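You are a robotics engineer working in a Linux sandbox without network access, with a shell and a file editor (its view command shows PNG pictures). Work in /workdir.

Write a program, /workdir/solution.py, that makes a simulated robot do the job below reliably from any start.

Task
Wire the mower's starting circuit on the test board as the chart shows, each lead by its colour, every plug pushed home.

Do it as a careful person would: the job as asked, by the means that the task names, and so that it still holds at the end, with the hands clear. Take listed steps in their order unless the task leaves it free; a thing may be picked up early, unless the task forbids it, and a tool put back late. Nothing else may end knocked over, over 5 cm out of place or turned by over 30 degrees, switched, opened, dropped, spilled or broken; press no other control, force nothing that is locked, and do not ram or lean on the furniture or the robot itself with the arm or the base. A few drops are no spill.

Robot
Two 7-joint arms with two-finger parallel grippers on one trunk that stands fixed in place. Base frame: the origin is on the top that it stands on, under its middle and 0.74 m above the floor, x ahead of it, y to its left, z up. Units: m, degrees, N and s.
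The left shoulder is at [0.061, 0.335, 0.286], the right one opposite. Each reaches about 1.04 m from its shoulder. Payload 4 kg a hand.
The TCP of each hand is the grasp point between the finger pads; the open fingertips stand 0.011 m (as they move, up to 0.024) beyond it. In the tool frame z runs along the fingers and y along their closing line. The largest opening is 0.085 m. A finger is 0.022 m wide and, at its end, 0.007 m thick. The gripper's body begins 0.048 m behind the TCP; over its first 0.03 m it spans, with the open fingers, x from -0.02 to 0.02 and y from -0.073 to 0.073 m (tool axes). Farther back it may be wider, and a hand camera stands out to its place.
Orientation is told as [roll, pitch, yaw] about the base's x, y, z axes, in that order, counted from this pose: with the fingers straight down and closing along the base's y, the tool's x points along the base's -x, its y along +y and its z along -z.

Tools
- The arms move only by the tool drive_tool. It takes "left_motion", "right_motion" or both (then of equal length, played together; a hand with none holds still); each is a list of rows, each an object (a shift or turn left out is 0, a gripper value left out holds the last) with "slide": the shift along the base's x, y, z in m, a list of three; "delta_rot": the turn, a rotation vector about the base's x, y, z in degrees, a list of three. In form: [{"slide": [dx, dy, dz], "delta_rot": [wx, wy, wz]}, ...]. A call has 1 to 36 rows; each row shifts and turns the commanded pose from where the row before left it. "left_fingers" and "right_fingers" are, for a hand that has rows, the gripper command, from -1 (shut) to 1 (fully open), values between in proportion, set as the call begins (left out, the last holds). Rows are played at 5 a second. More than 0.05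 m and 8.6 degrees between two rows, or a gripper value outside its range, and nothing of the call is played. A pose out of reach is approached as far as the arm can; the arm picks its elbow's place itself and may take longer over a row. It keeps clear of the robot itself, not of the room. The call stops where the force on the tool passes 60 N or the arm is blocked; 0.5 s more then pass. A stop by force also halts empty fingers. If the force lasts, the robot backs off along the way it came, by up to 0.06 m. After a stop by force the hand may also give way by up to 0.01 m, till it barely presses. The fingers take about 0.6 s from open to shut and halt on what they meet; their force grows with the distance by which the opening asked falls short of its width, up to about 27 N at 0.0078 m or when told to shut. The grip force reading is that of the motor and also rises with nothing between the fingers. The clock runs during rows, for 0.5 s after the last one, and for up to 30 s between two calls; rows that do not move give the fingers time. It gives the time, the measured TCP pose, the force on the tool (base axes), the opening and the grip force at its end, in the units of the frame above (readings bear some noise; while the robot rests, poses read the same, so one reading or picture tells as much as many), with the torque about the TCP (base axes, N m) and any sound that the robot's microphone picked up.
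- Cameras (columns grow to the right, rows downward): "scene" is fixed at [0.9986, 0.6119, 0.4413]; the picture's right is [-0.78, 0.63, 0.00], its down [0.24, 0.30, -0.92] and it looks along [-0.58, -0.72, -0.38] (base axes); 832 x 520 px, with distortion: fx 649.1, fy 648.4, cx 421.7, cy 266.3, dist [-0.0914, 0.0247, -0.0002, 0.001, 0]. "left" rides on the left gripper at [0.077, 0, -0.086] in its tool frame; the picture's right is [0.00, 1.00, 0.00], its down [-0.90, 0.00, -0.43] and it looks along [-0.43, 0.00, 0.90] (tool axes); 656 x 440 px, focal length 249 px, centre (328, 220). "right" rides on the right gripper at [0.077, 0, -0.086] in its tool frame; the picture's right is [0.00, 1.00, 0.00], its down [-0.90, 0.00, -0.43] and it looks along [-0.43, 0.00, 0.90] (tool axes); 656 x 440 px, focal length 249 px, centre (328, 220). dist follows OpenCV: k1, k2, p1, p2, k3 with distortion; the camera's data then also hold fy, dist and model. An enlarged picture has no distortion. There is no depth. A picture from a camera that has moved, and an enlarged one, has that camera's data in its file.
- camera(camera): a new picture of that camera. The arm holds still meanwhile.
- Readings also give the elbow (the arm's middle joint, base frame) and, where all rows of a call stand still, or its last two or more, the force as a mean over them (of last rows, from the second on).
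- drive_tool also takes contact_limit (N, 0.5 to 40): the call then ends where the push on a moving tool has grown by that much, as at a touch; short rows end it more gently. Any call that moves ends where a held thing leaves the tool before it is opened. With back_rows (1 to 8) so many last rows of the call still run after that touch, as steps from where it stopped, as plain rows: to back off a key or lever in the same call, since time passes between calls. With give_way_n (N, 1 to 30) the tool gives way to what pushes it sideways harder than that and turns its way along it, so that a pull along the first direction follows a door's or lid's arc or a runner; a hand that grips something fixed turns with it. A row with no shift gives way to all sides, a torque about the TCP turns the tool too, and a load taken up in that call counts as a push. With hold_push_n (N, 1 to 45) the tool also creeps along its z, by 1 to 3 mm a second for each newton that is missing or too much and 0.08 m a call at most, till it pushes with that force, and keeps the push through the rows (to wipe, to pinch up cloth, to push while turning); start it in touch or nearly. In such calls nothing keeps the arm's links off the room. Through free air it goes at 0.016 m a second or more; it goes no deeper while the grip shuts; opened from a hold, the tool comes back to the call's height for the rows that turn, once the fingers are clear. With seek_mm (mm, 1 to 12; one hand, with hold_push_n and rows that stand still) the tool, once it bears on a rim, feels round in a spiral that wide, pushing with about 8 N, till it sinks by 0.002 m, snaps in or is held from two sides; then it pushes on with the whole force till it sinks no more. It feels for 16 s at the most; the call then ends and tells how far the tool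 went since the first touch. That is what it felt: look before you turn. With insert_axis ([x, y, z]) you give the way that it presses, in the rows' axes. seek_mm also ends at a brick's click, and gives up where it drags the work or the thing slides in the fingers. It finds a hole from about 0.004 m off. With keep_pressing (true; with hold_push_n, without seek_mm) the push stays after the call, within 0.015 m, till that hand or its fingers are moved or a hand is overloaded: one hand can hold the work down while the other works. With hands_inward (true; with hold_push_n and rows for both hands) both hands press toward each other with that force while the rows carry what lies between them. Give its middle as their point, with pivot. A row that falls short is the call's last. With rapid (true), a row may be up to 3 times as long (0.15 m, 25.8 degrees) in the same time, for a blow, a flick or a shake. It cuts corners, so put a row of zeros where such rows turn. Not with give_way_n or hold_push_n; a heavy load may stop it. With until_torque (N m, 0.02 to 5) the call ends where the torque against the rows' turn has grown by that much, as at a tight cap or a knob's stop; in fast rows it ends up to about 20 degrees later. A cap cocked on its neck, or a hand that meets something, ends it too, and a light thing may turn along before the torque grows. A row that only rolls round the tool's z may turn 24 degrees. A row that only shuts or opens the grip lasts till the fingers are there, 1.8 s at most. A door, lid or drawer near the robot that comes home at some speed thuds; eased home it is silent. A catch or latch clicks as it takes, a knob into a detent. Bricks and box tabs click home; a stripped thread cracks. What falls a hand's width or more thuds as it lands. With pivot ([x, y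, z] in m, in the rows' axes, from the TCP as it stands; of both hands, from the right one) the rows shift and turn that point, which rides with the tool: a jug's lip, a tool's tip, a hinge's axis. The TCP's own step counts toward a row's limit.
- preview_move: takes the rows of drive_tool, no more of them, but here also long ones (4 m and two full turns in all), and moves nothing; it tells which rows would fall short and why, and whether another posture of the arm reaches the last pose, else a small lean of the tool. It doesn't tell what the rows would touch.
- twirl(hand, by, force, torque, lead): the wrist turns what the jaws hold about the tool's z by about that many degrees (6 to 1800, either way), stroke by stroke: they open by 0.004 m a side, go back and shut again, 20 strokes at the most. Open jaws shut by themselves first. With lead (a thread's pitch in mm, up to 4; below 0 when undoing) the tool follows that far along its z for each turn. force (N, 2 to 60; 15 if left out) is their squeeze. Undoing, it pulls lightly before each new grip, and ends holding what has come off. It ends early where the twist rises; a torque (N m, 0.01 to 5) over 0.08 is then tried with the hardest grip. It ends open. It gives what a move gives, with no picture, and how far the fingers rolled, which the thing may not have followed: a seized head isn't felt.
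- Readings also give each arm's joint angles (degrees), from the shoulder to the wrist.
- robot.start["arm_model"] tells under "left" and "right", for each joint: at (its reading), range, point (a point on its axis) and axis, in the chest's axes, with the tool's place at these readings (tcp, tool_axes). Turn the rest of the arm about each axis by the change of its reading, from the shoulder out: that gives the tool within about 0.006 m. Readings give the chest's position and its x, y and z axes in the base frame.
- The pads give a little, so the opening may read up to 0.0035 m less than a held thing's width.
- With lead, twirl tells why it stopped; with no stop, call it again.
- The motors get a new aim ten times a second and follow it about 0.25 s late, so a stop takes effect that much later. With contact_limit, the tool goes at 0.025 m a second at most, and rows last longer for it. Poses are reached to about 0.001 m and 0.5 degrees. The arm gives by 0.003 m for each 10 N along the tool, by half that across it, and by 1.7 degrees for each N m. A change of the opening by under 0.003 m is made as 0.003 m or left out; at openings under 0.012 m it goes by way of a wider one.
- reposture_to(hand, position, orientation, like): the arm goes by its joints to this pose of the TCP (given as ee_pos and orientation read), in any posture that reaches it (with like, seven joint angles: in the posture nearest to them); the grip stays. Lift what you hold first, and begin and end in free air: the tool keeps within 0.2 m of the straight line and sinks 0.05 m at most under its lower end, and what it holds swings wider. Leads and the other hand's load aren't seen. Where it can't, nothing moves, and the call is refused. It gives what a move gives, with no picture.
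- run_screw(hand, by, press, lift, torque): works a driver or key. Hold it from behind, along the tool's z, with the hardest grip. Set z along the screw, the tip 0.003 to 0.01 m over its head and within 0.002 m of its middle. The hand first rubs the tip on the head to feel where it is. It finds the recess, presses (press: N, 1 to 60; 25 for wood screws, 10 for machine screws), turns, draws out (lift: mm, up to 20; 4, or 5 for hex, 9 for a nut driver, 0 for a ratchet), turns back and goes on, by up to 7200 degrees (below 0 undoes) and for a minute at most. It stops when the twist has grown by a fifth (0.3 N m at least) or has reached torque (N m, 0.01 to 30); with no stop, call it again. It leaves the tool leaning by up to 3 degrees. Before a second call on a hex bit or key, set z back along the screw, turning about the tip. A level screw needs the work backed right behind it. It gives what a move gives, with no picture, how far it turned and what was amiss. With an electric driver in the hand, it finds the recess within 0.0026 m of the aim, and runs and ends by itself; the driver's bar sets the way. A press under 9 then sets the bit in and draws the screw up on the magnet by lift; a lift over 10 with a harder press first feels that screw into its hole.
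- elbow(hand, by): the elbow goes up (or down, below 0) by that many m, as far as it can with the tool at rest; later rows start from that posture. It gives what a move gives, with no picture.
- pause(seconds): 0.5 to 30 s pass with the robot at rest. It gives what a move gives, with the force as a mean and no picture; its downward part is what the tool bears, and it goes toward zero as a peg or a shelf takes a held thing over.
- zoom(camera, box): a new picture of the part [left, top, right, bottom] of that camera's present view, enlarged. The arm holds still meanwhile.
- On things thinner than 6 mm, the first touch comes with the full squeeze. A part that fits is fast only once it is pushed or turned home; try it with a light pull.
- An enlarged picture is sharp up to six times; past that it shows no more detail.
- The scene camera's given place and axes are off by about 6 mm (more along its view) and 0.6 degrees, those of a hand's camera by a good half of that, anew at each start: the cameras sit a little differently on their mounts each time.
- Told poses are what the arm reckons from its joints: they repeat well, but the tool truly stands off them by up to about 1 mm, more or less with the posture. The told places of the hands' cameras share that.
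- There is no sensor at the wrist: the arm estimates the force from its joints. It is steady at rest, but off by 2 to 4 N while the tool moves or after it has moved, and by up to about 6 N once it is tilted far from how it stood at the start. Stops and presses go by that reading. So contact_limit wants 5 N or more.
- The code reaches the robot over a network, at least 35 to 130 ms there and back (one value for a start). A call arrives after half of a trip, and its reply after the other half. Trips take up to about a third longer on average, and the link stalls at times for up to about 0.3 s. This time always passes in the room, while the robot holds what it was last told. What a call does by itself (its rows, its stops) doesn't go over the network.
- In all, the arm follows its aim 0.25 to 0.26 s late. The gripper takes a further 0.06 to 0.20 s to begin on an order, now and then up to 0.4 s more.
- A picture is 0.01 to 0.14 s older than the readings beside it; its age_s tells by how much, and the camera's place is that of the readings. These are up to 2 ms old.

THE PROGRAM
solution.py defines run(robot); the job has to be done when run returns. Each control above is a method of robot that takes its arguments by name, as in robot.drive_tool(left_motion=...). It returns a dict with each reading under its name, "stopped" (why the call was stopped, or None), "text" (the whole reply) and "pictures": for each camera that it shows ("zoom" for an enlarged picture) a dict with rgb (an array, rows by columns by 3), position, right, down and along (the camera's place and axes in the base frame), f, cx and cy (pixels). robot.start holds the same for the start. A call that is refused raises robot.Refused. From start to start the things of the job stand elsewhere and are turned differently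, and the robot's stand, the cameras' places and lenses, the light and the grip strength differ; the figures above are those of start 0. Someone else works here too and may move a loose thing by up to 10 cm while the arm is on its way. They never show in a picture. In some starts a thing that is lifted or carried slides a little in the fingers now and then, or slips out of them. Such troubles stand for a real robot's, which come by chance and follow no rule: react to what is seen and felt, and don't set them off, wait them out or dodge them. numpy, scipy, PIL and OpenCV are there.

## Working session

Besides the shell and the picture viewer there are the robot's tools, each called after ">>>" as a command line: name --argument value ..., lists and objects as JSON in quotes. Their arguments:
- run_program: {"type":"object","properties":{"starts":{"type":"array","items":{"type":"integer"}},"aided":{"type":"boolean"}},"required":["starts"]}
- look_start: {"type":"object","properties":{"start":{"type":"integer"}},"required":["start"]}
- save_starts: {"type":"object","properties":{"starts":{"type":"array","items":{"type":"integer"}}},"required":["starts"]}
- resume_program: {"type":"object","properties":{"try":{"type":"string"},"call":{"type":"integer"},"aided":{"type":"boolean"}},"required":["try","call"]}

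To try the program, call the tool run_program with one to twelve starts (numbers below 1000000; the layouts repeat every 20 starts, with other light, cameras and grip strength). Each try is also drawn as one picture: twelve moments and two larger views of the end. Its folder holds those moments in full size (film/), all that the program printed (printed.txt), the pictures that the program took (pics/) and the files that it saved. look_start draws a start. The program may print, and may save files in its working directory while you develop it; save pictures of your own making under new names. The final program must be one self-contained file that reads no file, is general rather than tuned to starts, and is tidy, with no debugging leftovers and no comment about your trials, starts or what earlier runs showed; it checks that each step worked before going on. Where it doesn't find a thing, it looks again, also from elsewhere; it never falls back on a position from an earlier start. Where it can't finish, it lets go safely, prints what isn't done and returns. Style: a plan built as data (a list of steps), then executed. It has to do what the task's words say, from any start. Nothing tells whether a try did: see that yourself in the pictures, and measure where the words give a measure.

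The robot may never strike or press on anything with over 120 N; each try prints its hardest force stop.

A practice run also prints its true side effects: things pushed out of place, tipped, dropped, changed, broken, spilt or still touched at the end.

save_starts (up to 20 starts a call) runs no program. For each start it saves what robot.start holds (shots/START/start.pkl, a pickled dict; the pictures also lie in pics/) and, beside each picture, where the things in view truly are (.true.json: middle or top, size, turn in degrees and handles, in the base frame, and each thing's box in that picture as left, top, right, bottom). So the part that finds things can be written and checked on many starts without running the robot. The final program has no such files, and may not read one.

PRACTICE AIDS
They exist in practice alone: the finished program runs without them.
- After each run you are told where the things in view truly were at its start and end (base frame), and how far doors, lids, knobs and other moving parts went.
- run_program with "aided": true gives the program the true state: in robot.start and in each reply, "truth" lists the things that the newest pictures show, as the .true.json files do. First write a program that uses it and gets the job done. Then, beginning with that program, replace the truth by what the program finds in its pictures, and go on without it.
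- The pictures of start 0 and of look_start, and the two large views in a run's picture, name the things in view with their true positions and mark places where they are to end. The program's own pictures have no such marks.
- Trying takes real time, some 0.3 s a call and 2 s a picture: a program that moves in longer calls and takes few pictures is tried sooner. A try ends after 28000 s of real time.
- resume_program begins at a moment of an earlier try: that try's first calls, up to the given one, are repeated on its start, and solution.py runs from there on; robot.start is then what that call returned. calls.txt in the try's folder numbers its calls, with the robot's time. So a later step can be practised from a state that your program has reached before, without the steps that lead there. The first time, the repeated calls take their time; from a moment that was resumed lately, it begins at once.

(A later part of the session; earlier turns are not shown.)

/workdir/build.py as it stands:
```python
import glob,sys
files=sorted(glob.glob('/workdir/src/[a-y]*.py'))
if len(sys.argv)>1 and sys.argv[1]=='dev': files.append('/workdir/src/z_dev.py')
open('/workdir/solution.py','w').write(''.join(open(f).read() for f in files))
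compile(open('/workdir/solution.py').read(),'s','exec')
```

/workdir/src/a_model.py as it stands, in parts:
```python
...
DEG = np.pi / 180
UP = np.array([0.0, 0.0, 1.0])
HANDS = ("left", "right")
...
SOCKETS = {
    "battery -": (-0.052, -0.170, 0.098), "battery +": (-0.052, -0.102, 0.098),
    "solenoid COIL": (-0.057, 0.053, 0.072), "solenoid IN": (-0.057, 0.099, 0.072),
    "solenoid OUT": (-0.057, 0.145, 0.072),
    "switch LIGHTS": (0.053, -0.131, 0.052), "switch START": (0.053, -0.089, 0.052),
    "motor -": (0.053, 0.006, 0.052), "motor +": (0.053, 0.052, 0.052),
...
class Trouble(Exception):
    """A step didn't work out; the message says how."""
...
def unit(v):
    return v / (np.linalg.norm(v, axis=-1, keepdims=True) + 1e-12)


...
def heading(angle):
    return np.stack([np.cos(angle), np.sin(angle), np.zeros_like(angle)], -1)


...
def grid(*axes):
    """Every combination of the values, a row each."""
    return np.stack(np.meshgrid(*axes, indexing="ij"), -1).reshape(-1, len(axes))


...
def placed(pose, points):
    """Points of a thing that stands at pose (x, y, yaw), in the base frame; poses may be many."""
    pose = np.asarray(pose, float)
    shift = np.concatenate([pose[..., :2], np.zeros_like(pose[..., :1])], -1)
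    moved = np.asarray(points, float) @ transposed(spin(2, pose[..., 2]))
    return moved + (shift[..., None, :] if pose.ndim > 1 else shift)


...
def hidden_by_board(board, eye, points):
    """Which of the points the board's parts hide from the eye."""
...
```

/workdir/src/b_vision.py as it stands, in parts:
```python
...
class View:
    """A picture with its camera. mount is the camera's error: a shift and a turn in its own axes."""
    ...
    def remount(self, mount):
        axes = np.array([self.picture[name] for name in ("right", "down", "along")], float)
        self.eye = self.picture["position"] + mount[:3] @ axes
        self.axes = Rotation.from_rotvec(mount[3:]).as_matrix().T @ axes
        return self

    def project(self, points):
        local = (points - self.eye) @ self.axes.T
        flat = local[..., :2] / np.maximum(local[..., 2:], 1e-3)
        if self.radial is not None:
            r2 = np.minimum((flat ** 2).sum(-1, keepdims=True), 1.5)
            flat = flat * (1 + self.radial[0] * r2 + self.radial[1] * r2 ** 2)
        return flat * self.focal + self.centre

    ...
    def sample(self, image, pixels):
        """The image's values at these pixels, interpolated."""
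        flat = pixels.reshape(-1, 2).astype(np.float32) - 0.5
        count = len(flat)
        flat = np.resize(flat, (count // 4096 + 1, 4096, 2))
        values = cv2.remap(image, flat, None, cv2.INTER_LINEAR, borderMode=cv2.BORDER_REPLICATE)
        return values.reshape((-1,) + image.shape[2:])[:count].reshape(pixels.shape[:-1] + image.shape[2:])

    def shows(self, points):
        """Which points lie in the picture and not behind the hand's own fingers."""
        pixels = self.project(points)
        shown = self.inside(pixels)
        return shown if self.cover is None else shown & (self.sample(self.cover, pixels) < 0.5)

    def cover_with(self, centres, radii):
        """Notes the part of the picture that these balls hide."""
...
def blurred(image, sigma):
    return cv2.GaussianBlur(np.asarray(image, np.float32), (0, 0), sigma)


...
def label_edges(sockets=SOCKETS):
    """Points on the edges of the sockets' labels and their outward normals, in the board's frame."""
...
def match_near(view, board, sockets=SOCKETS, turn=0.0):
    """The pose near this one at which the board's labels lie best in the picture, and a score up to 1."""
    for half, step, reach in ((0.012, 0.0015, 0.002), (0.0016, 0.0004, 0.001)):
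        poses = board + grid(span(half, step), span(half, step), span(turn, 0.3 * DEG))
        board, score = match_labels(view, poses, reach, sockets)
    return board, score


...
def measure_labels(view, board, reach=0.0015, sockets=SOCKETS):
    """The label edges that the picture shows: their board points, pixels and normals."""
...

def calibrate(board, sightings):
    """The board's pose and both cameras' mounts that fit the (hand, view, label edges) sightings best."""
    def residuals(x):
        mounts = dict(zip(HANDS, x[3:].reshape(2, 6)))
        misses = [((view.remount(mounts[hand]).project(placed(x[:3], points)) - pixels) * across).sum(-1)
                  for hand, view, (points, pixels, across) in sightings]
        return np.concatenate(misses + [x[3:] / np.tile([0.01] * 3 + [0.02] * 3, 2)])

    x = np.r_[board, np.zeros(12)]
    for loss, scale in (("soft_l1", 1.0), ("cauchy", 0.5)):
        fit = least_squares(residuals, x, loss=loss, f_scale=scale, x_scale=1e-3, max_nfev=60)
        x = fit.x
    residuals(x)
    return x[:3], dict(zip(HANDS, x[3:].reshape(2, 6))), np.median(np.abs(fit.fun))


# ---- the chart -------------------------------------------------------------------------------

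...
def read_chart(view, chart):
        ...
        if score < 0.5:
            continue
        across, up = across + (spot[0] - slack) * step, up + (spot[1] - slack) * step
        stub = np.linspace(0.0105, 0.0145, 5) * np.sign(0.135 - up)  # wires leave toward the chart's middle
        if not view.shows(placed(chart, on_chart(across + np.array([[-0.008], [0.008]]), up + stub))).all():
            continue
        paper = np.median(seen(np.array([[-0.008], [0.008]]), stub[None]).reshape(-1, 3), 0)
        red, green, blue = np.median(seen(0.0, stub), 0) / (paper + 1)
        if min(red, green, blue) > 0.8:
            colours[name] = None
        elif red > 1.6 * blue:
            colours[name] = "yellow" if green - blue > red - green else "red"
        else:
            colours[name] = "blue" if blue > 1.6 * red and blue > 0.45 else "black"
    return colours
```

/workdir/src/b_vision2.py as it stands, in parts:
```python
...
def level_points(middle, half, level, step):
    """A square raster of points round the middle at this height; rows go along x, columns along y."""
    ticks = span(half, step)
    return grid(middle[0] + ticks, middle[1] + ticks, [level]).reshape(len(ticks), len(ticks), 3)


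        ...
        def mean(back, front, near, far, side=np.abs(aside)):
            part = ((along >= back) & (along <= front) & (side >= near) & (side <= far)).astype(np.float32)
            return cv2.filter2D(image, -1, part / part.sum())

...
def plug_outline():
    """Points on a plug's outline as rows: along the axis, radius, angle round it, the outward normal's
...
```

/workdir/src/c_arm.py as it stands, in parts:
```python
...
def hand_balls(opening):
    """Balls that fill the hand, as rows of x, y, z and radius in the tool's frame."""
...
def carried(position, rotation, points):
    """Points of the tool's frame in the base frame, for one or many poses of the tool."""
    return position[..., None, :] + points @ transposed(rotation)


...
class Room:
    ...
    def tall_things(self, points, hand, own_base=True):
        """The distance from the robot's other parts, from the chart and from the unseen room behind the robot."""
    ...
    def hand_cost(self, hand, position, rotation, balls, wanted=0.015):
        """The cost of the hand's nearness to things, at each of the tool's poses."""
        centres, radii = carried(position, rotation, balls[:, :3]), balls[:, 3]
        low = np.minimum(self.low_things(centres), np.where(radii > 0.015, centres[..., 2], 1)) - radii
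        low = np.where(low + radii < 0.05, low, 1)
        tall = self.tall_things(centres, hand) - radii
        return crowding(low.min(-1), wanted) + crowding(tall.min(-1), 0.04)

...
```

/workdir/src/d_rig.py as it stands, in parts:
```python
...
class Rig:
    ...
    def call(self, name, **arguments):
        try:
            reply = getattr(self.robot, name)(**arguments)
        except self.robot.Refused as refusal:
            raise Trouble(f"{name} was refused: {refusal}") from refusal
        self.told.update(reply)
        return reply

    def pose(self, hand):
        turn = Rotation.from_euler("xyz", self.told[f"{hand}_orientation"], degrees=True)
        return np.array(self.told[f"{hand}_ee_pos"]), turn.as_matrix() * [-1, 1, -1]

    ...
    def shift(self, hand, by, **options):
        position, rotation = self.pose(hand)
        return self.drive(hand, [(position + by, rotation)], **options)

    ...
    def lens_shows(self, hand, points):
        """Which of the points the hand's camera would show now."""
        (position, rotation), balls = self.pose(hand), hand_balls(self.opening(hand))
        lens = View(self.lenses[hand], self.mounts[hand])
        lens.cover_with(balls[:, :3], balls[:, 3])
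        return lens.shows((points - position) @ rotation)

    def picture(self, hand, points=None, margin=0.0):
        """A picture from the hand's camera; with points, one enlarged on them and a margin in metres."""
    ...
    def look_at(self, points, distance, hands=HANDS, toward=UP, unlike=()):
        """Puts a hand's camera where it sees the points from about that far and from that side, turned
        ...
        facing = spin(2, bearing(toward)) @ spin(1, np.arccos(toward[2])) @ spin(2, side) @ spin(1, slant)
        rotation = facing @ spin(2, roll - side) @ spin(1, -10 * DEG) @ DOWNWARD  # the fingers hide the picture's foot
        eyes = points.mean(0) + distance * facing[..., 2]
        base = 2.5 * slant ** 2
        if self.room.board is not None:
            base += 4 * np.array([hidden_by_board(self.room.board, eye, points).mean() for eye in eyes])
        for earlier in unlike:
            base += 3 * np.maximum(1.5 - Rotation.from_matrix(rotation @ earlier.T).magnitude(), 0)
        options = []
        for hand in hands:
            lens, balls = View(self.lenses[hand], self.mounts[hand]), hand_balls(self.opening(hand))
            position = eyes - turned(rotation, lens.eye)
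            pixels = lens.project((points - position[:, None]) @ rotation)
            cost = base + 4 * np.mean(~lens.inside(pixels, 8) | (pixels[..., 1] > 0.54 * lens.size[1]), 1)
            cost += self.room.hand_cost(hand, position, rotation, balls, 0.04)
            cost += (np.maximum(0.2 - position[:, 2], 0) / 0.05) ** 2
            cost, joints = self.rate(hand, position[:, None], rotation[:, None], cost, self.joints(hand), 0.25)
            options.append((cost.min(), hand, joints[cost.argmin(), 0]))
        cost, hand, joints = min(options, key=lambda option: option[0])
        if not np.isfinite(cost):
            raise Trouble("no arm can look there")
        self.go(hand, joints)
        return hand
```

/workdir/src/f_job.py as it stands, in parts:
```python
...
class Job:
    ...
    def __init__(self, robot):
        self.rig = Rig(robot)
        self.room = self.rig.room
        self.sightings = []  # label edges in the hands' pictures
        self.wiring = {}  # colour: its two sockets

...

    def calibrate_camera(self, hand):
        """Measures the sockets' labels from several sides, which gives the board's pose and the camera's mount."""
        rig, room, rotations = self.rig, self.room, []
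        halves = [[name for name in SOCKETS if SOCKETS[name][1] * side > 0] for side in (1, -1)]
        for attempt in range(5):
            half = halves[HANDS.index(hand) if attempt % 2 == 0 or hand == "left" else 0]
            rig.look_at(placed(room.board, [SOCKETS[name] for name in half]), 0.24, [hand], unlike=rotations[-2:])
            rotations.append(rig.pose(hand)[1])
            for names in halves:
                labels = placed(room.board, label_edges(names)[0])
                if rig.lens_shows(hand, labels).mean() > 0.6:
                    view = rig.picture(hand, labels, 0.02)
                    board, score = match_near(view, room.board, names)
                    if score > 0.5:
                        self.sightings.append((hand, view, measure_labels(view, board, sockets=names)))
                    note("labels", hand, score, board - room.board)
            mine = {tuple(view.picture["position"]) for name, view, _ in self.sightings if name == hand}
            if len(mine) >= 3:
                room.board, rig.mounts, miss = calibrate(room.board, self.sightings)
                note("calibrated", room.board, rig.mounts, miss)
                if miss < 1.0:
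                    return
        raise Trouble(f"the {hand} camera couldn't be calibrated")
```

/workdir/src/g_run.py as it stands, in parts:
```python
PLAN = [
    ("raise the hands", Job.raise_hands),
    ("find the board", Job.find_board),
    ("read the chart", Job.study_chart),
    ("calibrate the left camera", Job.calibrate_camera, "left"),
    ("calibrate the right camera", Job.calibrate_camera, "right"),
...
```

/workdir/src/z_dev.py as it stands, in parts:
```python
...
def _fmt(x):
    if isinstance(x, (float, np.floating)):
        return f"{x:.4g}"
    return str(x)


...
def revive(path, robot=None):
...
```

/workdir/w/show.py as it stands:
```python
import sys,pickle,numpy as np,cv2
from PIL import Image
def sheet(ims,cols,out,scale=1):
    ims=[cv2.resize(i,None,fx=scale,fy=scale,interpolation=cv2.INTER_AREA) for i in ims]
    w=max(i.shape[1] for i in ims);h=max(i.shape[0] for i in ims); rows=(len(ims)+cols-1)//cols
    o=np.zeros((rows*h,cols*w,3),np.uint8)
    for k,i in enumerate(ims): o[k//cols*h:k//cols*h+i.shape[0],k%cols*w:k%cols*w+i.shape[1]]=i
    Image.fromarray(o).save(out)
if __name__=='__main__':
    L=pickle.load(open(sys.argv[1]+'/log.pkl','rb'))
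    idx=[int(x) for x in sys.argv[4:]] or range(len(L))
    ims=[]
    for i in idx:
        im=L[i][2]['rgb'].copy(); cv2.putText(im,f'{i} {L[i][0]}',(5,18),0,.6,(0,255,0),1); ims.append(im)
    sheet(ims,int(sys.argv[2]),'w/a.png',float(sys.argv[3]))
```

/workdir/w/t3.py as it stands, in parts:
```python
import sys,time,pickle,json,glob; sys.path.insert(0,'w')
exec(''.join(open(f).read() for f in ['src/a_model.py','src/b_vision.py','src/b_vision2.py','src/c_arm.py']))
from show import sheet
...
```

```bash
cd /workdir; cat > w/dev.py <<'E'
import sys,glob,pickle,time,os; sys.path.insert(0,'/workdir/w')
exec(''.join(open(f).read() for f in sorted(glob.glob('/workdir/src/*.py'))))
def note(*a): print(*[_fmt(x) for x in a])
from show import sheet
def load(d,tag=None):
    out=[]
    with open(d+'/log.pkl','rb') as f:
        while True:
            try: e=pickle.load(f)
            except EOFError: break
            if tag and tag not in e['tag']: continue
            e['picture']['rgb']=cv2.imdecode(e['picture']['rgb'],1); out.append(e)
    return out
def viewof(e,mount=None):
    v=View(e['picture'],(e['mount'] if e['mount'] is not None else np.zeros(6)) if mount is None else mount)
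    if e['pose'] is not None:
        b=hand_balls(e['opening']); v.cover_with(carried(*e['pose'],b[:,:3]),b[:,3])
    return v
def lab(e,im=None):
    im=e['picture']['rgb'].copy() if im is None else im
    cv2.putText(im,f"{e['call']} {e['hand'][0]} {e['tag'][:34]}",(5,20),0,.7,(0,255,0),2); return im
def draw(im,v,m,u,col=(0,255,0),r=20):
    along, radius, angle, lengthwise, coloured=plug_outline()
    aside=unit(np.cross(u,m-v.eye)); away=np.cross(aside,u)*np.sign((m-v.eye)@u)*-lengthwise[:,None]
    P=m+along[:,None]*u+radius[:,None]*(np.cos(angle)[:,None]*aside+np.sin(angle)[:,None]*away)
    for p in v.project(P): cv2.circle(im,(int((p[0]-.5)*16),int((p[1]-.5)*16)),r,col,-1,cv2.LINE_AA,4)
if __name__=='__main__':
    # dev.py run cols scale [tag | call numbers]
    L=load(sys.argv[1]); a=sys.argv[4:]
    if a and a[0].isdigit(): L=[e for e in L if str(e['call']) in a]
    elif a: L=[e for e in L if any(x in e['tag'] for x in a)]
    sheet([lab(e) for e in L],int(sys.argv[2]),'/workdir/w/a.png',float(sys.argv[3]))
E
python3 - <<'E'
import sys; sys.argv=['x']; sys.path.insert(0,'/workdir/w')
from dev import *
ims=[lab(e) for s in (0,2,5) for e in load(f'/workdir/runs/012_start{s}','study_chart')[:4]]
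sheet(ims,4,'/workdir/w/a.png',.7)
E
```

```text
(no output)
```

View /workdir/w/a.png

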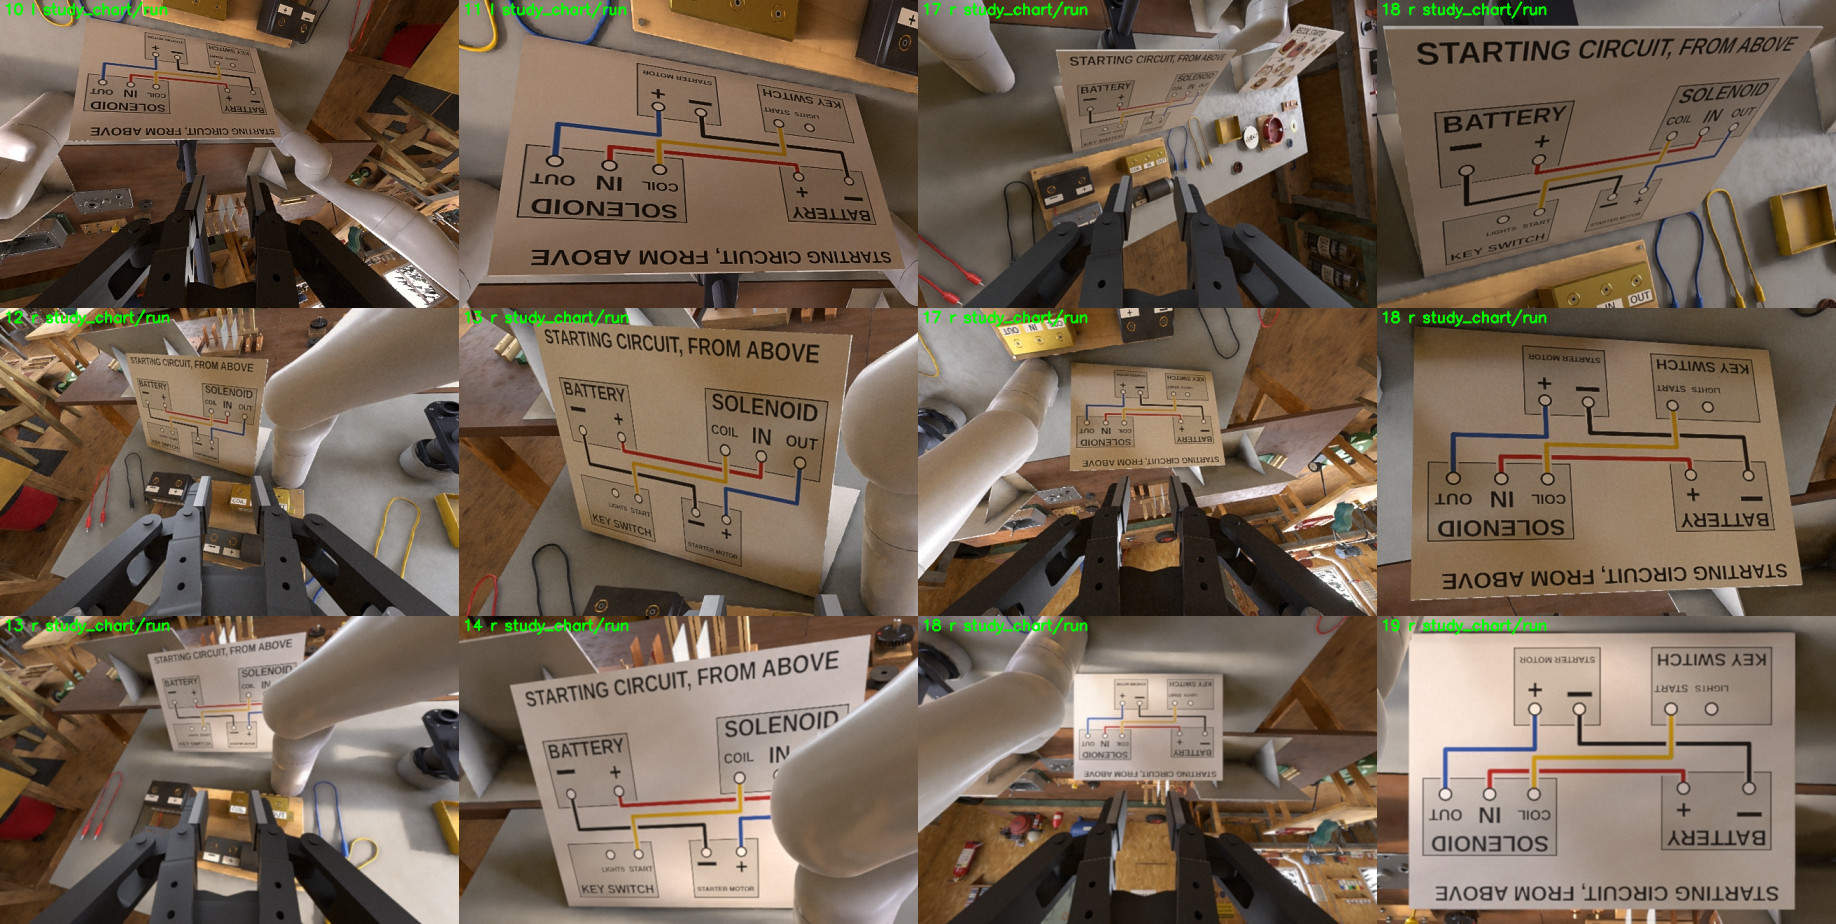

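```bash
cd /workdir; python3 - <<'E'
import re
s=open('src/b_vision.py').read()
a=s.index('def calibrate('); b=s.index('# ---- the chart')
s=s[:a]+'''def calibrate(board, mounts, stations):
    """The board's pose and both cameras' mounts that fit best what was seen from the stations, and the
    typical miss in pixels. A station is a hand and its pictures from one place, each with its label edges."""
    def residuals(x):
        slack = x[15:].reshape(-1, 6)  # the arm stands a little off its told pose at each station
        misses = [x[3:15] / np.tile([0.004] * 3 + [0.008] * 3, 2), (slack / ([0.0004] * 3 + [0.001] * 3)).ravel()]
        for (hand, pictures), error in zip(stations, slack):
            mount = x[3:15].reshape(2, 6)[HANDS.index(hand)] + error
            for view, (points, pixels, across) in pictures:
                miss = ((view.remount(mount).project(placed(x[:3], points)) - pixels) * across).sum(-1)
                misses.append(miss / (1 + (miss / 0.7) ** 2) ** 0.25)
        return np.concatenate(misses)

    x = np.r_[board, mounts["left"], mounts["right"], np.zeros(6 * len(stations))]
    fit = least_squares(residuals, x, x_scale=1e-3, max_nfev=30)
    residuals(fit.x)
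    return fit.x[:3], dict(zip(HANDS, fit.x[3:15].reshape(2, 6))), np.median(np.abs(fit.fun))


'''+s[b:]
s=s.replace('''        if min(red, green, blue) > 0.8:
            colours[name] = None
        elif red > 1.6 * blue:
            colours[name] = "yellow" if green - blue > red - green else "red"
        else:
            colours[name] = "blue" if blue > 1.6 * red and blue > 0.45 else "black"
''','''        if min(red, green, blue) > 0.8:
            colours[name] = None
        elif abs(red - blue) < 0.25:
            colours[name] = "black"
        elif blue > red:
            colours[name] = "blue"
        else:
            colours[name] = "yellow" if green - blue > red - green else "red"
''')
open('src/b_vision.py','w').write(s)
s=open('src/f_job.py').read()
a=s.index('    def calibrate_camera(')
s=s[:a]+'''    def calibrate_camera(self, hand):
        """Measures the sockets' labels from several sides, which gives the board's pose and the camera's mount."""
        rig, room, rotations = self.rig, self.room, []
        halves = [[name for name in SOCKETS if SOCKETS[name][1] * side > 0] for side in (1, -1)]
        own = placed(room.board, [SOCKETS[name] for name in halves[HANDS.index(hand)]])
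        for side in np.radians([0, 90, 180, 270, 45, 225, 315]):
            rig.look_at(own, 0.23, [hand], unit(heading(side) + 1.7 * UP), rotations[-2:])
            rotations.append(rig.pose(hand)[1])
            pictures = []
            for names in halves:
                labels = placed(room.board, label_edges(names)[0])
                if rig.lens_shows(hand, labels).mean() > 0.6:
                    view = rig.picture(hand, labels, 0.02)
                    board, score = match_near(view, room.board, names)
                    note("labels", hand, score, board - room.board)
                    if score > 0.5:
                        pictures.append((view, measure_labels(view, board)))
            if pictures:
                self.stations.append((hand, pictures))
            if sum(name == hand for name, _ in self.stations) >= 4:
                board, mounts, _ = calibrate(room.board, rig.mounts, self.stations)
                self.stations = [(name, [(view, measure_labels(view, board, 0.001)) for view, _ in pictures])
                                 for name, pictures in self.stations]
                room.board, rig.mounts, miss = calibrate(board, mounts, self.stations)
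                note("calibrated", room.board, rig.mounts, miss)
                if miss < 0.5:
                    return
        raise Trouble(f"the {hand} camera couldn't be calibrated")


'''
s=s.replace('self.sightings = []  # label edges in the hands\' pictures','self.stations = []  # what the hands\' cameras saw of the labels')
open('src/f_job.py','w').write(s)
s=open('src/z_dev.py').read().replace('sightings','stations'); open('src/z_dev.py','w').write(s)
s=open('src/d_rig.py').read()
s=s.replace('''            cost += self.room.hand_cost(hand, position, rotation, balls, 0.04)
''','''            cost += 4 * (self.room.tall_things(sights, hand) < 0).any(0).mean(1)
            cost += self.room.hand_cost(hand, position, rotation, balls, 0.04)
''').replace('''        options = []
        for hand in hands:
            lens, balls''','''        sights, options = points + np.linspace(0.15, 0.9, 8)[:, None, None, None] * (eyes[:, None] - points), []
        for hand in hands:
            lens, balls''')
open('src/d_rig.py','w').write(s)
E
cat >> src/z_dev.py <<'E'


def dev_plugshots(job):
    rig = job.rig
    truth = rig.call("camera", camera="scene")["truth"]
    for colour in ("red", "blue"):
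        t = [t for t in truth if t["name"] == colour + " plug"][0]
        c = np.array(t["centre"]); rots = []
        pts = c + 0.03 * np.outer([-1, 1], heading(np.array((t["yaw"] - 90) * DEG)))
        for k in range(3):
            hand = rig.look_at(pts, 0.27, ["right"] if colour == "red" else HANDS, unit(heading(np.array(k * 2.1)) + 2 * UP), rots)
            rots.append(rig.pose(hand)[1])
            rig.shift(hand, rots[-1][:, 2] * 0.09)
            rig.picture(hand, pts, 0.005)
            rig.shift(hand, -rots[-1][:, 2] * 0.09)
    for side in (-1, 1):
        hand = rig.look_at(placed(job.room.board, grid([-.1, .2], [side * .2, side * .55], [0])), 0.42)
        rig.picture(hand)


PLAN.append(("plugshots", dev_plugshots))
E
python3 build.py dev
```

```text
(no output)
```

>>> run_program --starts '[1,10,14,29]' --aided true

```text
start 1: the program ran to its end; ended at 182 s after 89 calls; force stops 0; side effects: none; picture: runs/013_start1/film.png
truly, at the start (base frame, m): red lead middle [0.375, -0.521, 0.003]; red plug middle [0.5, -0.513, 0.006], turned 104.0 degrees; red plug middle [0.488, -0.467, 0.006], turned 104.0 degrees; blue lead middle [0.386, 0.201, 0.003]; blue plug middle [0.488, 0.173, 0.006], turned 88.0 degrees; blue plug middle [0.49, 0.221, 0.006], turned 87.0 degrees; black lead middle [0.307, -0.372, 0.003]; black plug middle [0.419, -0.428, 0.006], turned 75.0 degrees; black plug middle [0.432, -0.382, 0.006], turned 75.0 degrees; yellow lead middle [0.393, 0.296, 0.003]; yellow plug middle [0.513, 0.283, 0.006], turned 95.0 degrees; yellow plug middle [0.508, 0.331, 0.006], turned 95.0 degrees; wiring chart middle [0.189, -0.024, 0.133], turned 90.0 degrees
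truly, at the end (base frame, m): red lead middle [0.375, -0.521, 0.003]; red plug middle [0.5, -0.513, 0.006], turned 104.0 degrees; red plug middle [0.488, -0.467, 0.006], turned 104.0 degrees; blue lead middle [0.386, 0.201, 0.003]; blue plug middle [0.488, 0.173, 0.006], turned 88.0 degrees; blue plug middle [0.49, 0.221, 0.006], turned 87.0 degrees; black lead middle [0.307, -0.372, 0.003]; black plug middle [0.419, -0.428, 0.006], turned 75.0 degrees; black plug middle [0.432, -0.382, 0.006], turned 75.0 degrees; yellow lead middle [0.393, 0.296, 0.003]; yellow plug middle [0.513, 0.283, 0.006], turned 95.0 degrees; yellow plug middle [0.508, 0.331, 0.006], turned 95.0 degrees; rusty rewind spring middle [0.532, 0.49, 0.006], turned 90.0 degrees; yellow scrap tray middle [0.342, 0.46, 0.014], turned 90.0 degrees

start 10: the program ran to its end; ended at 176 s after 82 calls; force stops 0; side effects: none; picture: runs/013_start10/film.png
truly, at the start (base frame, m): red lead middle [0.183, -0.836, 0.003]; red plug middle [0.28, -0.915, 0.006], turned 62.0 degrees; red plug middle [0.303, -0.873, 0.006], turned 62.0 degrees; blue lead middle [0.182, -0.238, 0.003]; blue plug middle [0.285, -0.264, 0.006], turned 89.0 degrees; blue plug middle [0.285, -0.216, 0.006], turned 89.0 degrees; black lead middle [0.117, -0.731, 0.008]; black plug middle [0.217, -0.796, 0.006], turned 67.0 degrees; black plug middle [0.236, -0.752, 0.006], turned 67.0 degrees; yellow lead middle [0.143, -0.042, 0.003]; yellow plug middle [0.25, -0.088, 0.006], turned 71.0 degrees; yellow plug middle [0.265, -0.043, 0.006], turned 71.0 degrees; rusty rewind spring middle [0.332, 0.09, 0.006], turned 90.0 degrees; yellow scrap tray middle [0.142, 0.06, 0.014], turned 90.0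 degrees; rope reel middle [0.212, 0.21, 0.014], turned 90.0 degrees
truly, at the end (base frame, m): red lead middle [0.183, -0.836, 0.003]; red plug middle [0.28, -0.915, 0.006], turned 62.0 degrees; red plug middle [0.303, -0.873, 0.006], turned 62.0 degrees; blue lead middle [0.182, -0.238, 0.003]; blue plug middle [0.285, -0.264, 0.006], turned 89.0 degrees; blue plug middle [0.285, -0.216, 0.006], turned 89.0 degrees; black lead middle [0.117, -0.731, 0.008]; black plug middle [0.217, -0.796, 0.006], turned 67.0 degrees; black plug middle [0.236, -0.752, 0.006], turned 67.0 degrees; yellow lead middle [0.143, -0.042, 0.003]; yellow plug middle [0.25, -0.088, 0.006], turned 71.0 degrees; yellow plug middle [0.265, -0.043, 0.006], turned 71.0 degrees; rusty rewind spring middle [0.332, 0.09, 0.006], turned 90.0 degrees; yellow scrap tray middle [0.142, 0.06, 0.014], turned 90.0 degrees

start 14: the program ran to its end; ended at 174 s after 83 calls; force stops 0; side effects: none; picture: runs/013_start14/film.png
truly, at the start (base frame, m): red lead middle [0.158, -0.863, 0.003]; red plug middle [0.272, -0.915, 0.006], turned 77.0 degrees; red plug middle [0.283, -0.868, 0.006], turned 77.0 degrees; blue lead middle [0.098, -0.168, 0.003]; blue plug middle [0.204, -0.163, 0.006], turned 106.0 degrees; blue plug middle [0.19, -0.117, 0.006], turned 106.0 degrees; black lead middle [0.246, -0.781, 0.003]; black plug middle [0.368, -0.806, 0.006], turned 89.0 degrees; black plug middle [0.369, -0.758, 0.006], turned 89.0 degrees; yellow lead middle [0.246, -0.144, 0.003]; yellow plug middle [0.364, -0.123, 0.006], turned 112.0 degrees; yellow plug middle [0.347, -0.078, 0.006], turned 112.0 degrees; wiring chart middle [-0.098, -0.599, 0.133], turned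 88.0 degrees; rusty rewind spring middle [0.332, 0.09, 0.006], turned 90.0 degrees
truly, at the end (base frame, m): red lead middle [0.158, -0.863, 0.003]; red plug middle [0.272, -0.915, 0.006], turned 77.0 degrees; red plug middle [0.283, -0.868, 0.006], turned 77.0 degrees; blue lead middle [0.098, -0.168, 0.003]; blue plug middle [0.204, -0.163, 0.006], turned 106.0 degrees; blue plug middle [0.19, -0.117, 0.006], turned 106.0 degrees; black lead middle [0.246, -0.781, 0.003]; black plug middle [0.368, -0.806, 0.006], turned 89.0 degrees; black plug middle [0.369, -0.758, 0.006], turned 89.0 degrees; yellow lead middle [0.246, -0.144, 0.003]; yellow plug middle [0.364, -0.123, 0.006], turned 112.0 degrees; yellow plug middle [0.347, -0.078, 0.006], turned 112.0 degrees; rusty rewind spring middle [0.332, 0.09, 0.006], turned 90.0 degrees; yellow scrap tray middle [0.142, 0.06, 0.014], turned 90.0 degrees

start 29: the program ran to its end; ended at 208 s after 89 calls; force stops 0; side effects: none; picture: runs/013_start29/film.png
truly, at the start (base frame, m): red lead middle [0.232, -0.842, 0.003]; red plug middle [0.334, -0.898, 0.006], turned 57.0 degrees; red plug middle [0.36, -0.858, 0.006], turned 57.0 degrees; blue lead middle [0.299, -0.262, 0.003]; blue plug middle [0.363, -0.343, 0.006], turned 94.0 degrees; blue plug middle [0.36, -0.295, 0.006], turned 94.0 degrees; black lead middle [0.12, -0.775, 0.003]; black plug middle [0.239, -0.814, 0.006], turned 83.0 degrees; black plug middle [0.245, -0.766, 0.006], turned 83.0 degrees; yellow lead middle [0.185, -0.141, 0.003]; yellow plug middle [0.305, -0.132, 0.006], turned 106.0 degrees; yellow plug middle [0.292, -0.085, 0.006], turned 106.0 degrees; wiring chart middle [-0.086, -0.612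, 0.133], turned 89.0 degrees; rusty rewind spring middle [0.332, 0.09, 0.006], turned 90.0 degrees
truly, at the end (base frame, m): red lead middle [0.232, -0.842, 0.003]; red plug middle [0.334, -0.898, 0.006], turned 57.0 degrees; red plug middle [0.36, -0.858, 0.006], turned 57.0 degrees; blue lead middle [0.299, -0.262, 0.003]; blue plug middle [0.363, -0.343, 0.006], turned 94.0 degrees; blue plug middle [0.36, -0.295, 0.006], turned 94.0 degrees; black lead middle [0.12, -0.775, 0.003]; black plug middle [0.239, -0.814, 0.006], turned 83.0 degrees; black plug middle [0.245, -0.766, 0.006], turned 83.0 degrees; yellow lead middle [0.185, -0.141, 0.003]; yellow plug middle [0.305, -0.132, 0.006], turned 106.0 degrees; yellow plug middle [0.292, -0.085, 0.006], turned 106.0 degrees; rusty rewind spring middle [0.332, 0.09, 0.006], turned 90.0 degrees; yellow scrap tray middle [0.142, 0.06, 0.014], turned 90.0 degrees; wiring chart middle [-0.086, -0.612, 0.133], turned 89.0 degrees
```

```bash
cd /workdir; for d in $(ls -d runs/* | tail -4); do echo $d; grep -v "==\|took" $d/notes.txt | cut -c1-300; tail -3 $d/printed.txt; done
```

```text
runs/013_start1
[8 t14] board [ 0.422  -0.152   0.0157] [ 0.4113 -0.0989  0.0052] 0.8878
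[11 t27] chart [ 0.2213 -0.0999  0.0052] [ 0.2959 -0.0195  0.0052] 0.658
[12 t27] [ 0.2899 -0.0215  0.0052] {'battery -': 'black', 'battery +': 'red', 'solenoid COIL': 'yellow', 'solenoid IN': 'red', 'solenoid OUT': 'blue', 'switch LIGHTS': None, 'switch START': 'yellow', 'motor -': 'black', 'motor +': 'blue'}
[14 t32] labels left 0.8172 [ 0.0041 -0.0011  0.    ]
[17 t40] labels left 0.8138 [0.0026 0.0015 0.    ]
[18 t40] labels left 0.7822 [ 0.0026 -0.0026  0.    ]
[22 t54] labels left 0.8845 [ 0.0012 -0.0015  0.    ]
[23 t54] labels left 0.9309 [ 0.0018 -0.0045  0.    ]
[26 t60] labels left 0.7643 [ 0.0042 -0.0026  0.    ]
[26 t60] calibrated [ 0.4141 -0.0992  0.0043] {'left': array([ 0.    ,  0.0003,  0.0055, -0.0008, -0.0013,  0.0004]), 'right': array([-0.,  0., -0.,  0.,  0., -0.])} 0.1347
[33 t75] labels right 0.9635 [-0.0022 -0.0004  0.    ]
[35 t79] labels right 0.9581 [-0.0015 -0.0008  0.    ]
[38 t84] labels right 0.9711 [-0.0011  0.0007  0.    ]
[43 t94] labels right 0.5473 [-0.0022  0.0023  0.    ]
[44 t94] labels right 1 [-0.0022  0.0008  0.    ]
[44 t94] calibrated [ 0.4134 -0.0991 -0.0044] {'left': array([ 0.0009,  0.0008,  0.0056,  0.0011, -0.007 ,  0.0066]), 'right': array([-0.    , -0.0002,  0.0021,  0.0039, -0.0015,  0.008 ])} 0.154
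runs/013_start10
[8 t14] board [ 0.252  -0.608   0.2042] [ 0.2089 -0.4965  0.0052] 0.8186
[11 t22] chart [ 0.0189 -0.4975  0.0052] [ 0.0285 -0.6099  0.2152] 0.6444
[12 t22] [ 0.028  -0.608   0.2152] {'battery -': 'black', 'battery +': 'red', 'solenoid COIL': 'yellow', 'solenoid IN': 'red', 'solenoid OUT': 'blue', 'switch LIGHTS': None, 'switch START': 'yellow', 'motor -': 'black', 'motor +': 'blue'}
[20 t41] labels left 0.8206 [ 0.0008 -0.0086  0.    ]
[23 t53] labels left 0.5635 [0.0097 0.0033 0.    ]
[24 t53] labels left 0.4303 [0.0076 0.0113 0.    ]
[26 t59] labels left 0.5781 [0.0019 0.     0.    ]
[28 t63] labels left 0.8035 [-0.0014 -0.0064  0.    ]
[28 t63] calibrated [ 0.2133 -0.499   0.0011] {'left': array([-0.007 ,  0.0017, -0.0087,  0.001 ,  0.0044, -0.0007]), 'right': array([ 0., -0., -0.,  0., -0., -0.])} 0.09699
[34 t78] labels right 0.846 [0.0026 0.0007 0.    ]
[36 t82] labels right 0.9471 [-0.0015  0.0037  0.    ]
[39 t93] labels right 0.967 [-0.0048  0.0023  0.    ]
[40 t93] labels right 0.9607 [-0.0041  0.      0.    ]
[42 t98] labels right 0.8212 [-0.0003 -0.0026  0.    ]
[42 t98] calibrated [ 0.2129 -0.4988 -0.0034] {'left': array([-0.0069,  0.0022, -0.0087,  0.0026,  0.003 ,  0.0033]), 'right': array([-0.0016,  0.0012,  0.0059,  0.    ,  0.0004,  0.0059])} 0.1484
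runs/013_start14
[8 t17] board [ 0.248 -0.5   -0.014] [ 0.2134 -0.4985 -0.0035] 0.8531
[11 t24] chart [ 0.0234 -0.4978 -0.0035] [-0.007  -0.6027 -0.0035] 0.5801
[12 t24] [-0.0009 -0.6008 -0.0315] {'battery -': 'black', 'battery +': 'red', 'solenoid COIL': 'yellow', 'solenoid IN': 'red', 'solenoid OUT': 'blue', 'switch LIGHTS': None, 'switch START': 'yellow', 'motor -': 'black', 'motor +': 'blue'}
[20 t44] labels left 0.8634 [-0.0019 -0.0015  0.    ]
[23 t56] labels left 0.7669 [ 0.     -0.0008  0.    ]
[24 t56] labels left 0.5698 [0.0031 0.0075 0.    ]
[27 t63] labels left 0.7416 [-0.0015  0.0007  0.    ]
[29 t68] labels left 0.877 [-0.0023  0.0004  0.    ]
[29 t68] calibrated [ 0.2135 -0.4985  0.0018] {'left': array([ 0.0009,  0.0015, -0.0046,  0.0031, -0.0084,  0.002 ]), 'right': array([-0., -0.,  0., -0.,  0.,  0.])} 0.1531
[35 t82] labels right 0.6548 [-0.0011 -0.0027  0.    ]
[37 t86] labels right 0.7028 [ 0.0008 -0.0011  0.    ]
[40 t98] labels right 0.6104 [ 0.0012 -0.0052  0.    ]
[41 t98] labels right 0.7288 [-0.0015  0.      0.    ]
[43 t102] labels right 0.8912 [-0.003  -0.0007  0.    ]
[43 t102] calibrated [ 0.213  -0.4992 -0.0024] {'left': array([ 0.0012,  0.0015, -0.0044,  0.0045, -0.0104,  0.0054]), 'right': array([-0.0021, -0.0007, -0.0061, -0.0061,  0.0033,  0.0017])} 0.1579
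runs/013_start29
[9 t22] board [ 0.212  -0.552   0.0297] [ 0.2144 -0.4978  0.0035] 0.874
[13 t37] chart [ 0.0244 -0.4985  0.0035] [ 0.0098 -0.6085  0.0035] 0.6112
[14 t37] [ 0.0157 -0.6105 -0.0245] {'battery -': 'black', 'battery +': 'red', 'solenoid COIL': 'yellow', 'solenoid IN': 'red', 'solenoid OUT': 'blue', 'switch LIGHTS': None, 'switch START': 'yellow', 'motor -': 'black', 'motor +': 'blue'}
[22 t58] labels left 0.9303 [-0.0015  0.      0.    ]
[25 t69] labels left 0.8596 [-0.0011 -0.0026  0.    ]
[26 t69] labels left 0.9088 [-0.0026  0.      0.    ]
[28 t76] labels left 0.9808 [ 0.     -0.0004  0.    ]
[30 t80] labels left 0.9339 [-0.0008  0.0007  0.    ]
[30 t80] calibrated [ 0.2129 -0.4985 -0.0047] {'left': array([ 0.0006, -0.0003, -0.0026, -0.0013,  0.0022,  0.0015]), 'right': array([ 0., -0., -0.,  0.,  0.,  0.])} 0.145
[36 t95] labels right 0.9475 [0.0023 0.0007 0.    ]
[38 t100] labels right 0.9466 [0.0004 0.0015 0.    ]
[41 t111] labels right 0.9322 [-0.0019  0.0015  0.    ]
[42 t111] labels right 0.9576 [ 0.     -0.0004  0.    ]
[44 t115] labels right 0.9231 [ 0.0019 -0.0008  0.    ]
[44 t115] calibrated [ 0.2133 -0.4984 -0.0009] {'left': array([ 0.0003, -0.0005, -0.0028, -0.0023,  0.0042, -0.0015]), 'right': array([ 0.    ,  0.0001,  0.0035, -0.0006, -0.0009,  0.0041])} 0.1627
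```

```bash
cd /workdir; cat > w/model.py <<'E'
from dev import *
from scipy.sparse import lil_matrix
names=list(SOCKETS); P0,N0=label_edges(); per=len(P0)//9
runs=sys.argv[1:]; data=[]; x0=[np.zeros(9*3+2)]; nst=0
for ri,d in enumerate(runs):
    st=sorted(glob.glob(d+'/state_*.pkl'),key=lambda f:int(f.split('_')[-1][:-4]))[-1]
    _,job=revive(st); b=job.room.board; x0.append(np.r_[b,job.rig.mounts['left'],job.rig.mounts['right']])
    last=None
    for e in load(d,'calibrate_camera'):
        v=viewof(e,job.rig.mounts[e['hand']])
        if last is None or np.linalg.norm(last-e['pose'][0])>.002: nst+=1
        last=e['pose'][0]
        pts,px,ac=measure_labels(v,b,.001)
        idx=np.linalg.norm(pts[:,None]-P0,axis=-1).argmin(1)
        data.append((ri,HANDS.index(e['hand']),nst-1,v,idx,px,ac))
x0=np.concatenate(x0+[np.zeros(6*nst)]); nr=len(runs); o=29+15*nr
def res(x):
    P=P0+np.repeat(x[:27].reshape(9,3),per,0)+N0*np.r_[x[27:29],0]
    R=x[29:o].reshape(nr,15); S=x[o:].reshape(-1,6)
    out=[x[:29]/.002,(R[:,2:]/np.r_[.0005,np.tile([.004]*3+[.008]*3,2)]).ravel(),(S/([.0004]*3+[.001]*3)).ravel()]
    for ri,h,s,v,idx,px,ac in data:
        m=((v.remount(R[ri,3+6*h:9+6*h]+S[s]).project(placed(R[ri,:3],P[idx]))-px)*ac).sum(-1)
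        out.append(m/(1+(m/.7)**2)**.25)
    return np.concatenate(out)
print(np.std(res(x0)))
f=least_squares(res,x0,x_scale=1e-3,max_nfev=12); x=f.x; print(np.std(f.fun))
for n,dd in zip(names,x[:27].reshape(9,3)): print(n,dd*1000)
print('half',x[27:29]*1000); print(x[29:o].reshape(nr,15)); print('slack',x[o:].reshape(-1,6).std(0))
res(x); R=x[29:o].reshape(nr,15)
ims=[]
for k,n in enumerate(names):
    acc=[]
    for ri,h,s,v,idx,px,ac in data:
        pts=level_points(SOCKETS[n],.012,SOCKETS[n][2]+.0005,.0001); w=placed(R[ri,:3],pts)
        if v.shows(w).all() and not hidden_by_board(R[ri,:3],v.eye,w[::20,::20]).any():
            im=v.sample(v.rgb,v.project(w)); acc.append(im/im.mean()*110)
    im=np.clip(np.mean(acc,0),0,255).astype(np.uint8); im[120,::4]=im[::4,120]=(0,255,0); ims.append(im)
    g=blurred(im.astype(np.float32).mean(-1),1.5); c=g[90:151,90:151]
    m=cv2.matchTemplate(g[70:171,70:171],c[::-1,::-1].copy(),cv2.TM_CCOEFF_NORMED); l=cv2.minMaxLoc(m)[3]
    print(n,len(acc),'hole offset mm x,y',(l[1]-20)*.05,(l[0]-20)*.05)
sheet(ims,5,'/workdir/w/a.png',1.2)
pickle.dump(R,open('/workdir/w/R.pkl','wb'))
E
python3 w/model.py runs/013_*
```

```text
0.5355257168412904
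0.21302942827683938
battery - [-0.1637  0.1848 -0.6507]
battery + [-0.0877  0.1347 -0.6149]
solenoid COIL [ 0.1796  0.0028 -0.5108]
solenoid IN [ 0.2368 -0.0547 -0.5094]
solenoid OUT [ 0.2713 -0.1057 -0.5301]
switch LIGHTS [-0.2111  0.0615 -0.5679]
switch START [-0.1847  0.0204 -0.5492]
motor - [-0.0467 -0.1062 -0.5928]
motor + [-0.0423 -0.1165 -0.5546]
half [-0.088   0.0018]
[[ 0.4133 -0.0992 -0.0002  0.0008  0.0001  0.0062  0.0002 -0.0055  0.0044  0.0001 -0.0009  0.0027  0.0024  0.      0.0057]
 [ 0.2127 -0.4989 -0.0002 -0.0069  0.0018 -0.0079  0.0024  0.0039  0.0017 -0.0017  0.0006  0.0065 -0.0009  0.0018  0.0045]
 [ 0.2129 -0.4994 -0.0001  0.0012  0.0008 -0.0036  0.0035 -0.0097  0.0048 -0.002  -0.0012 -0.0054 -0.0063  0.0039  0.001 ]
 [ 0.2132 -0.4986  0.0001  0.0001 -0.0008 -0.002  -0.0019  0.0046 -0.001   0.0002 -0.0004  0.0042 -0.0009 -0.001   0.0043]]
slack [0.0002 0.0002 0.0002 0.0003 0.0004 0.0004]
battery - 11 hole offset mm x,y 0.0 0.30000000000000004
battery + 22 hole offset mm x,y 0.0 0.25
solenoid COIL 19 hole offset mm x,y 0.25 0.1
solenoid IN 20 hole offset mm x,y 0.30000000000000004 0.0
solenoid OUT 10 hole offset mm x,y 0.45 -0.15000000000000002
switch LIGHTS 23 hole offset mm x,y -0.30000000000000004 0.2
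switch START 22 hole offset mm x,y -0.25 0.1
motor - 20 hole offset mm x,y -0.1 0.0
motor + 20 hole offset mm x,y -0.05 -0.15000000000000002
```

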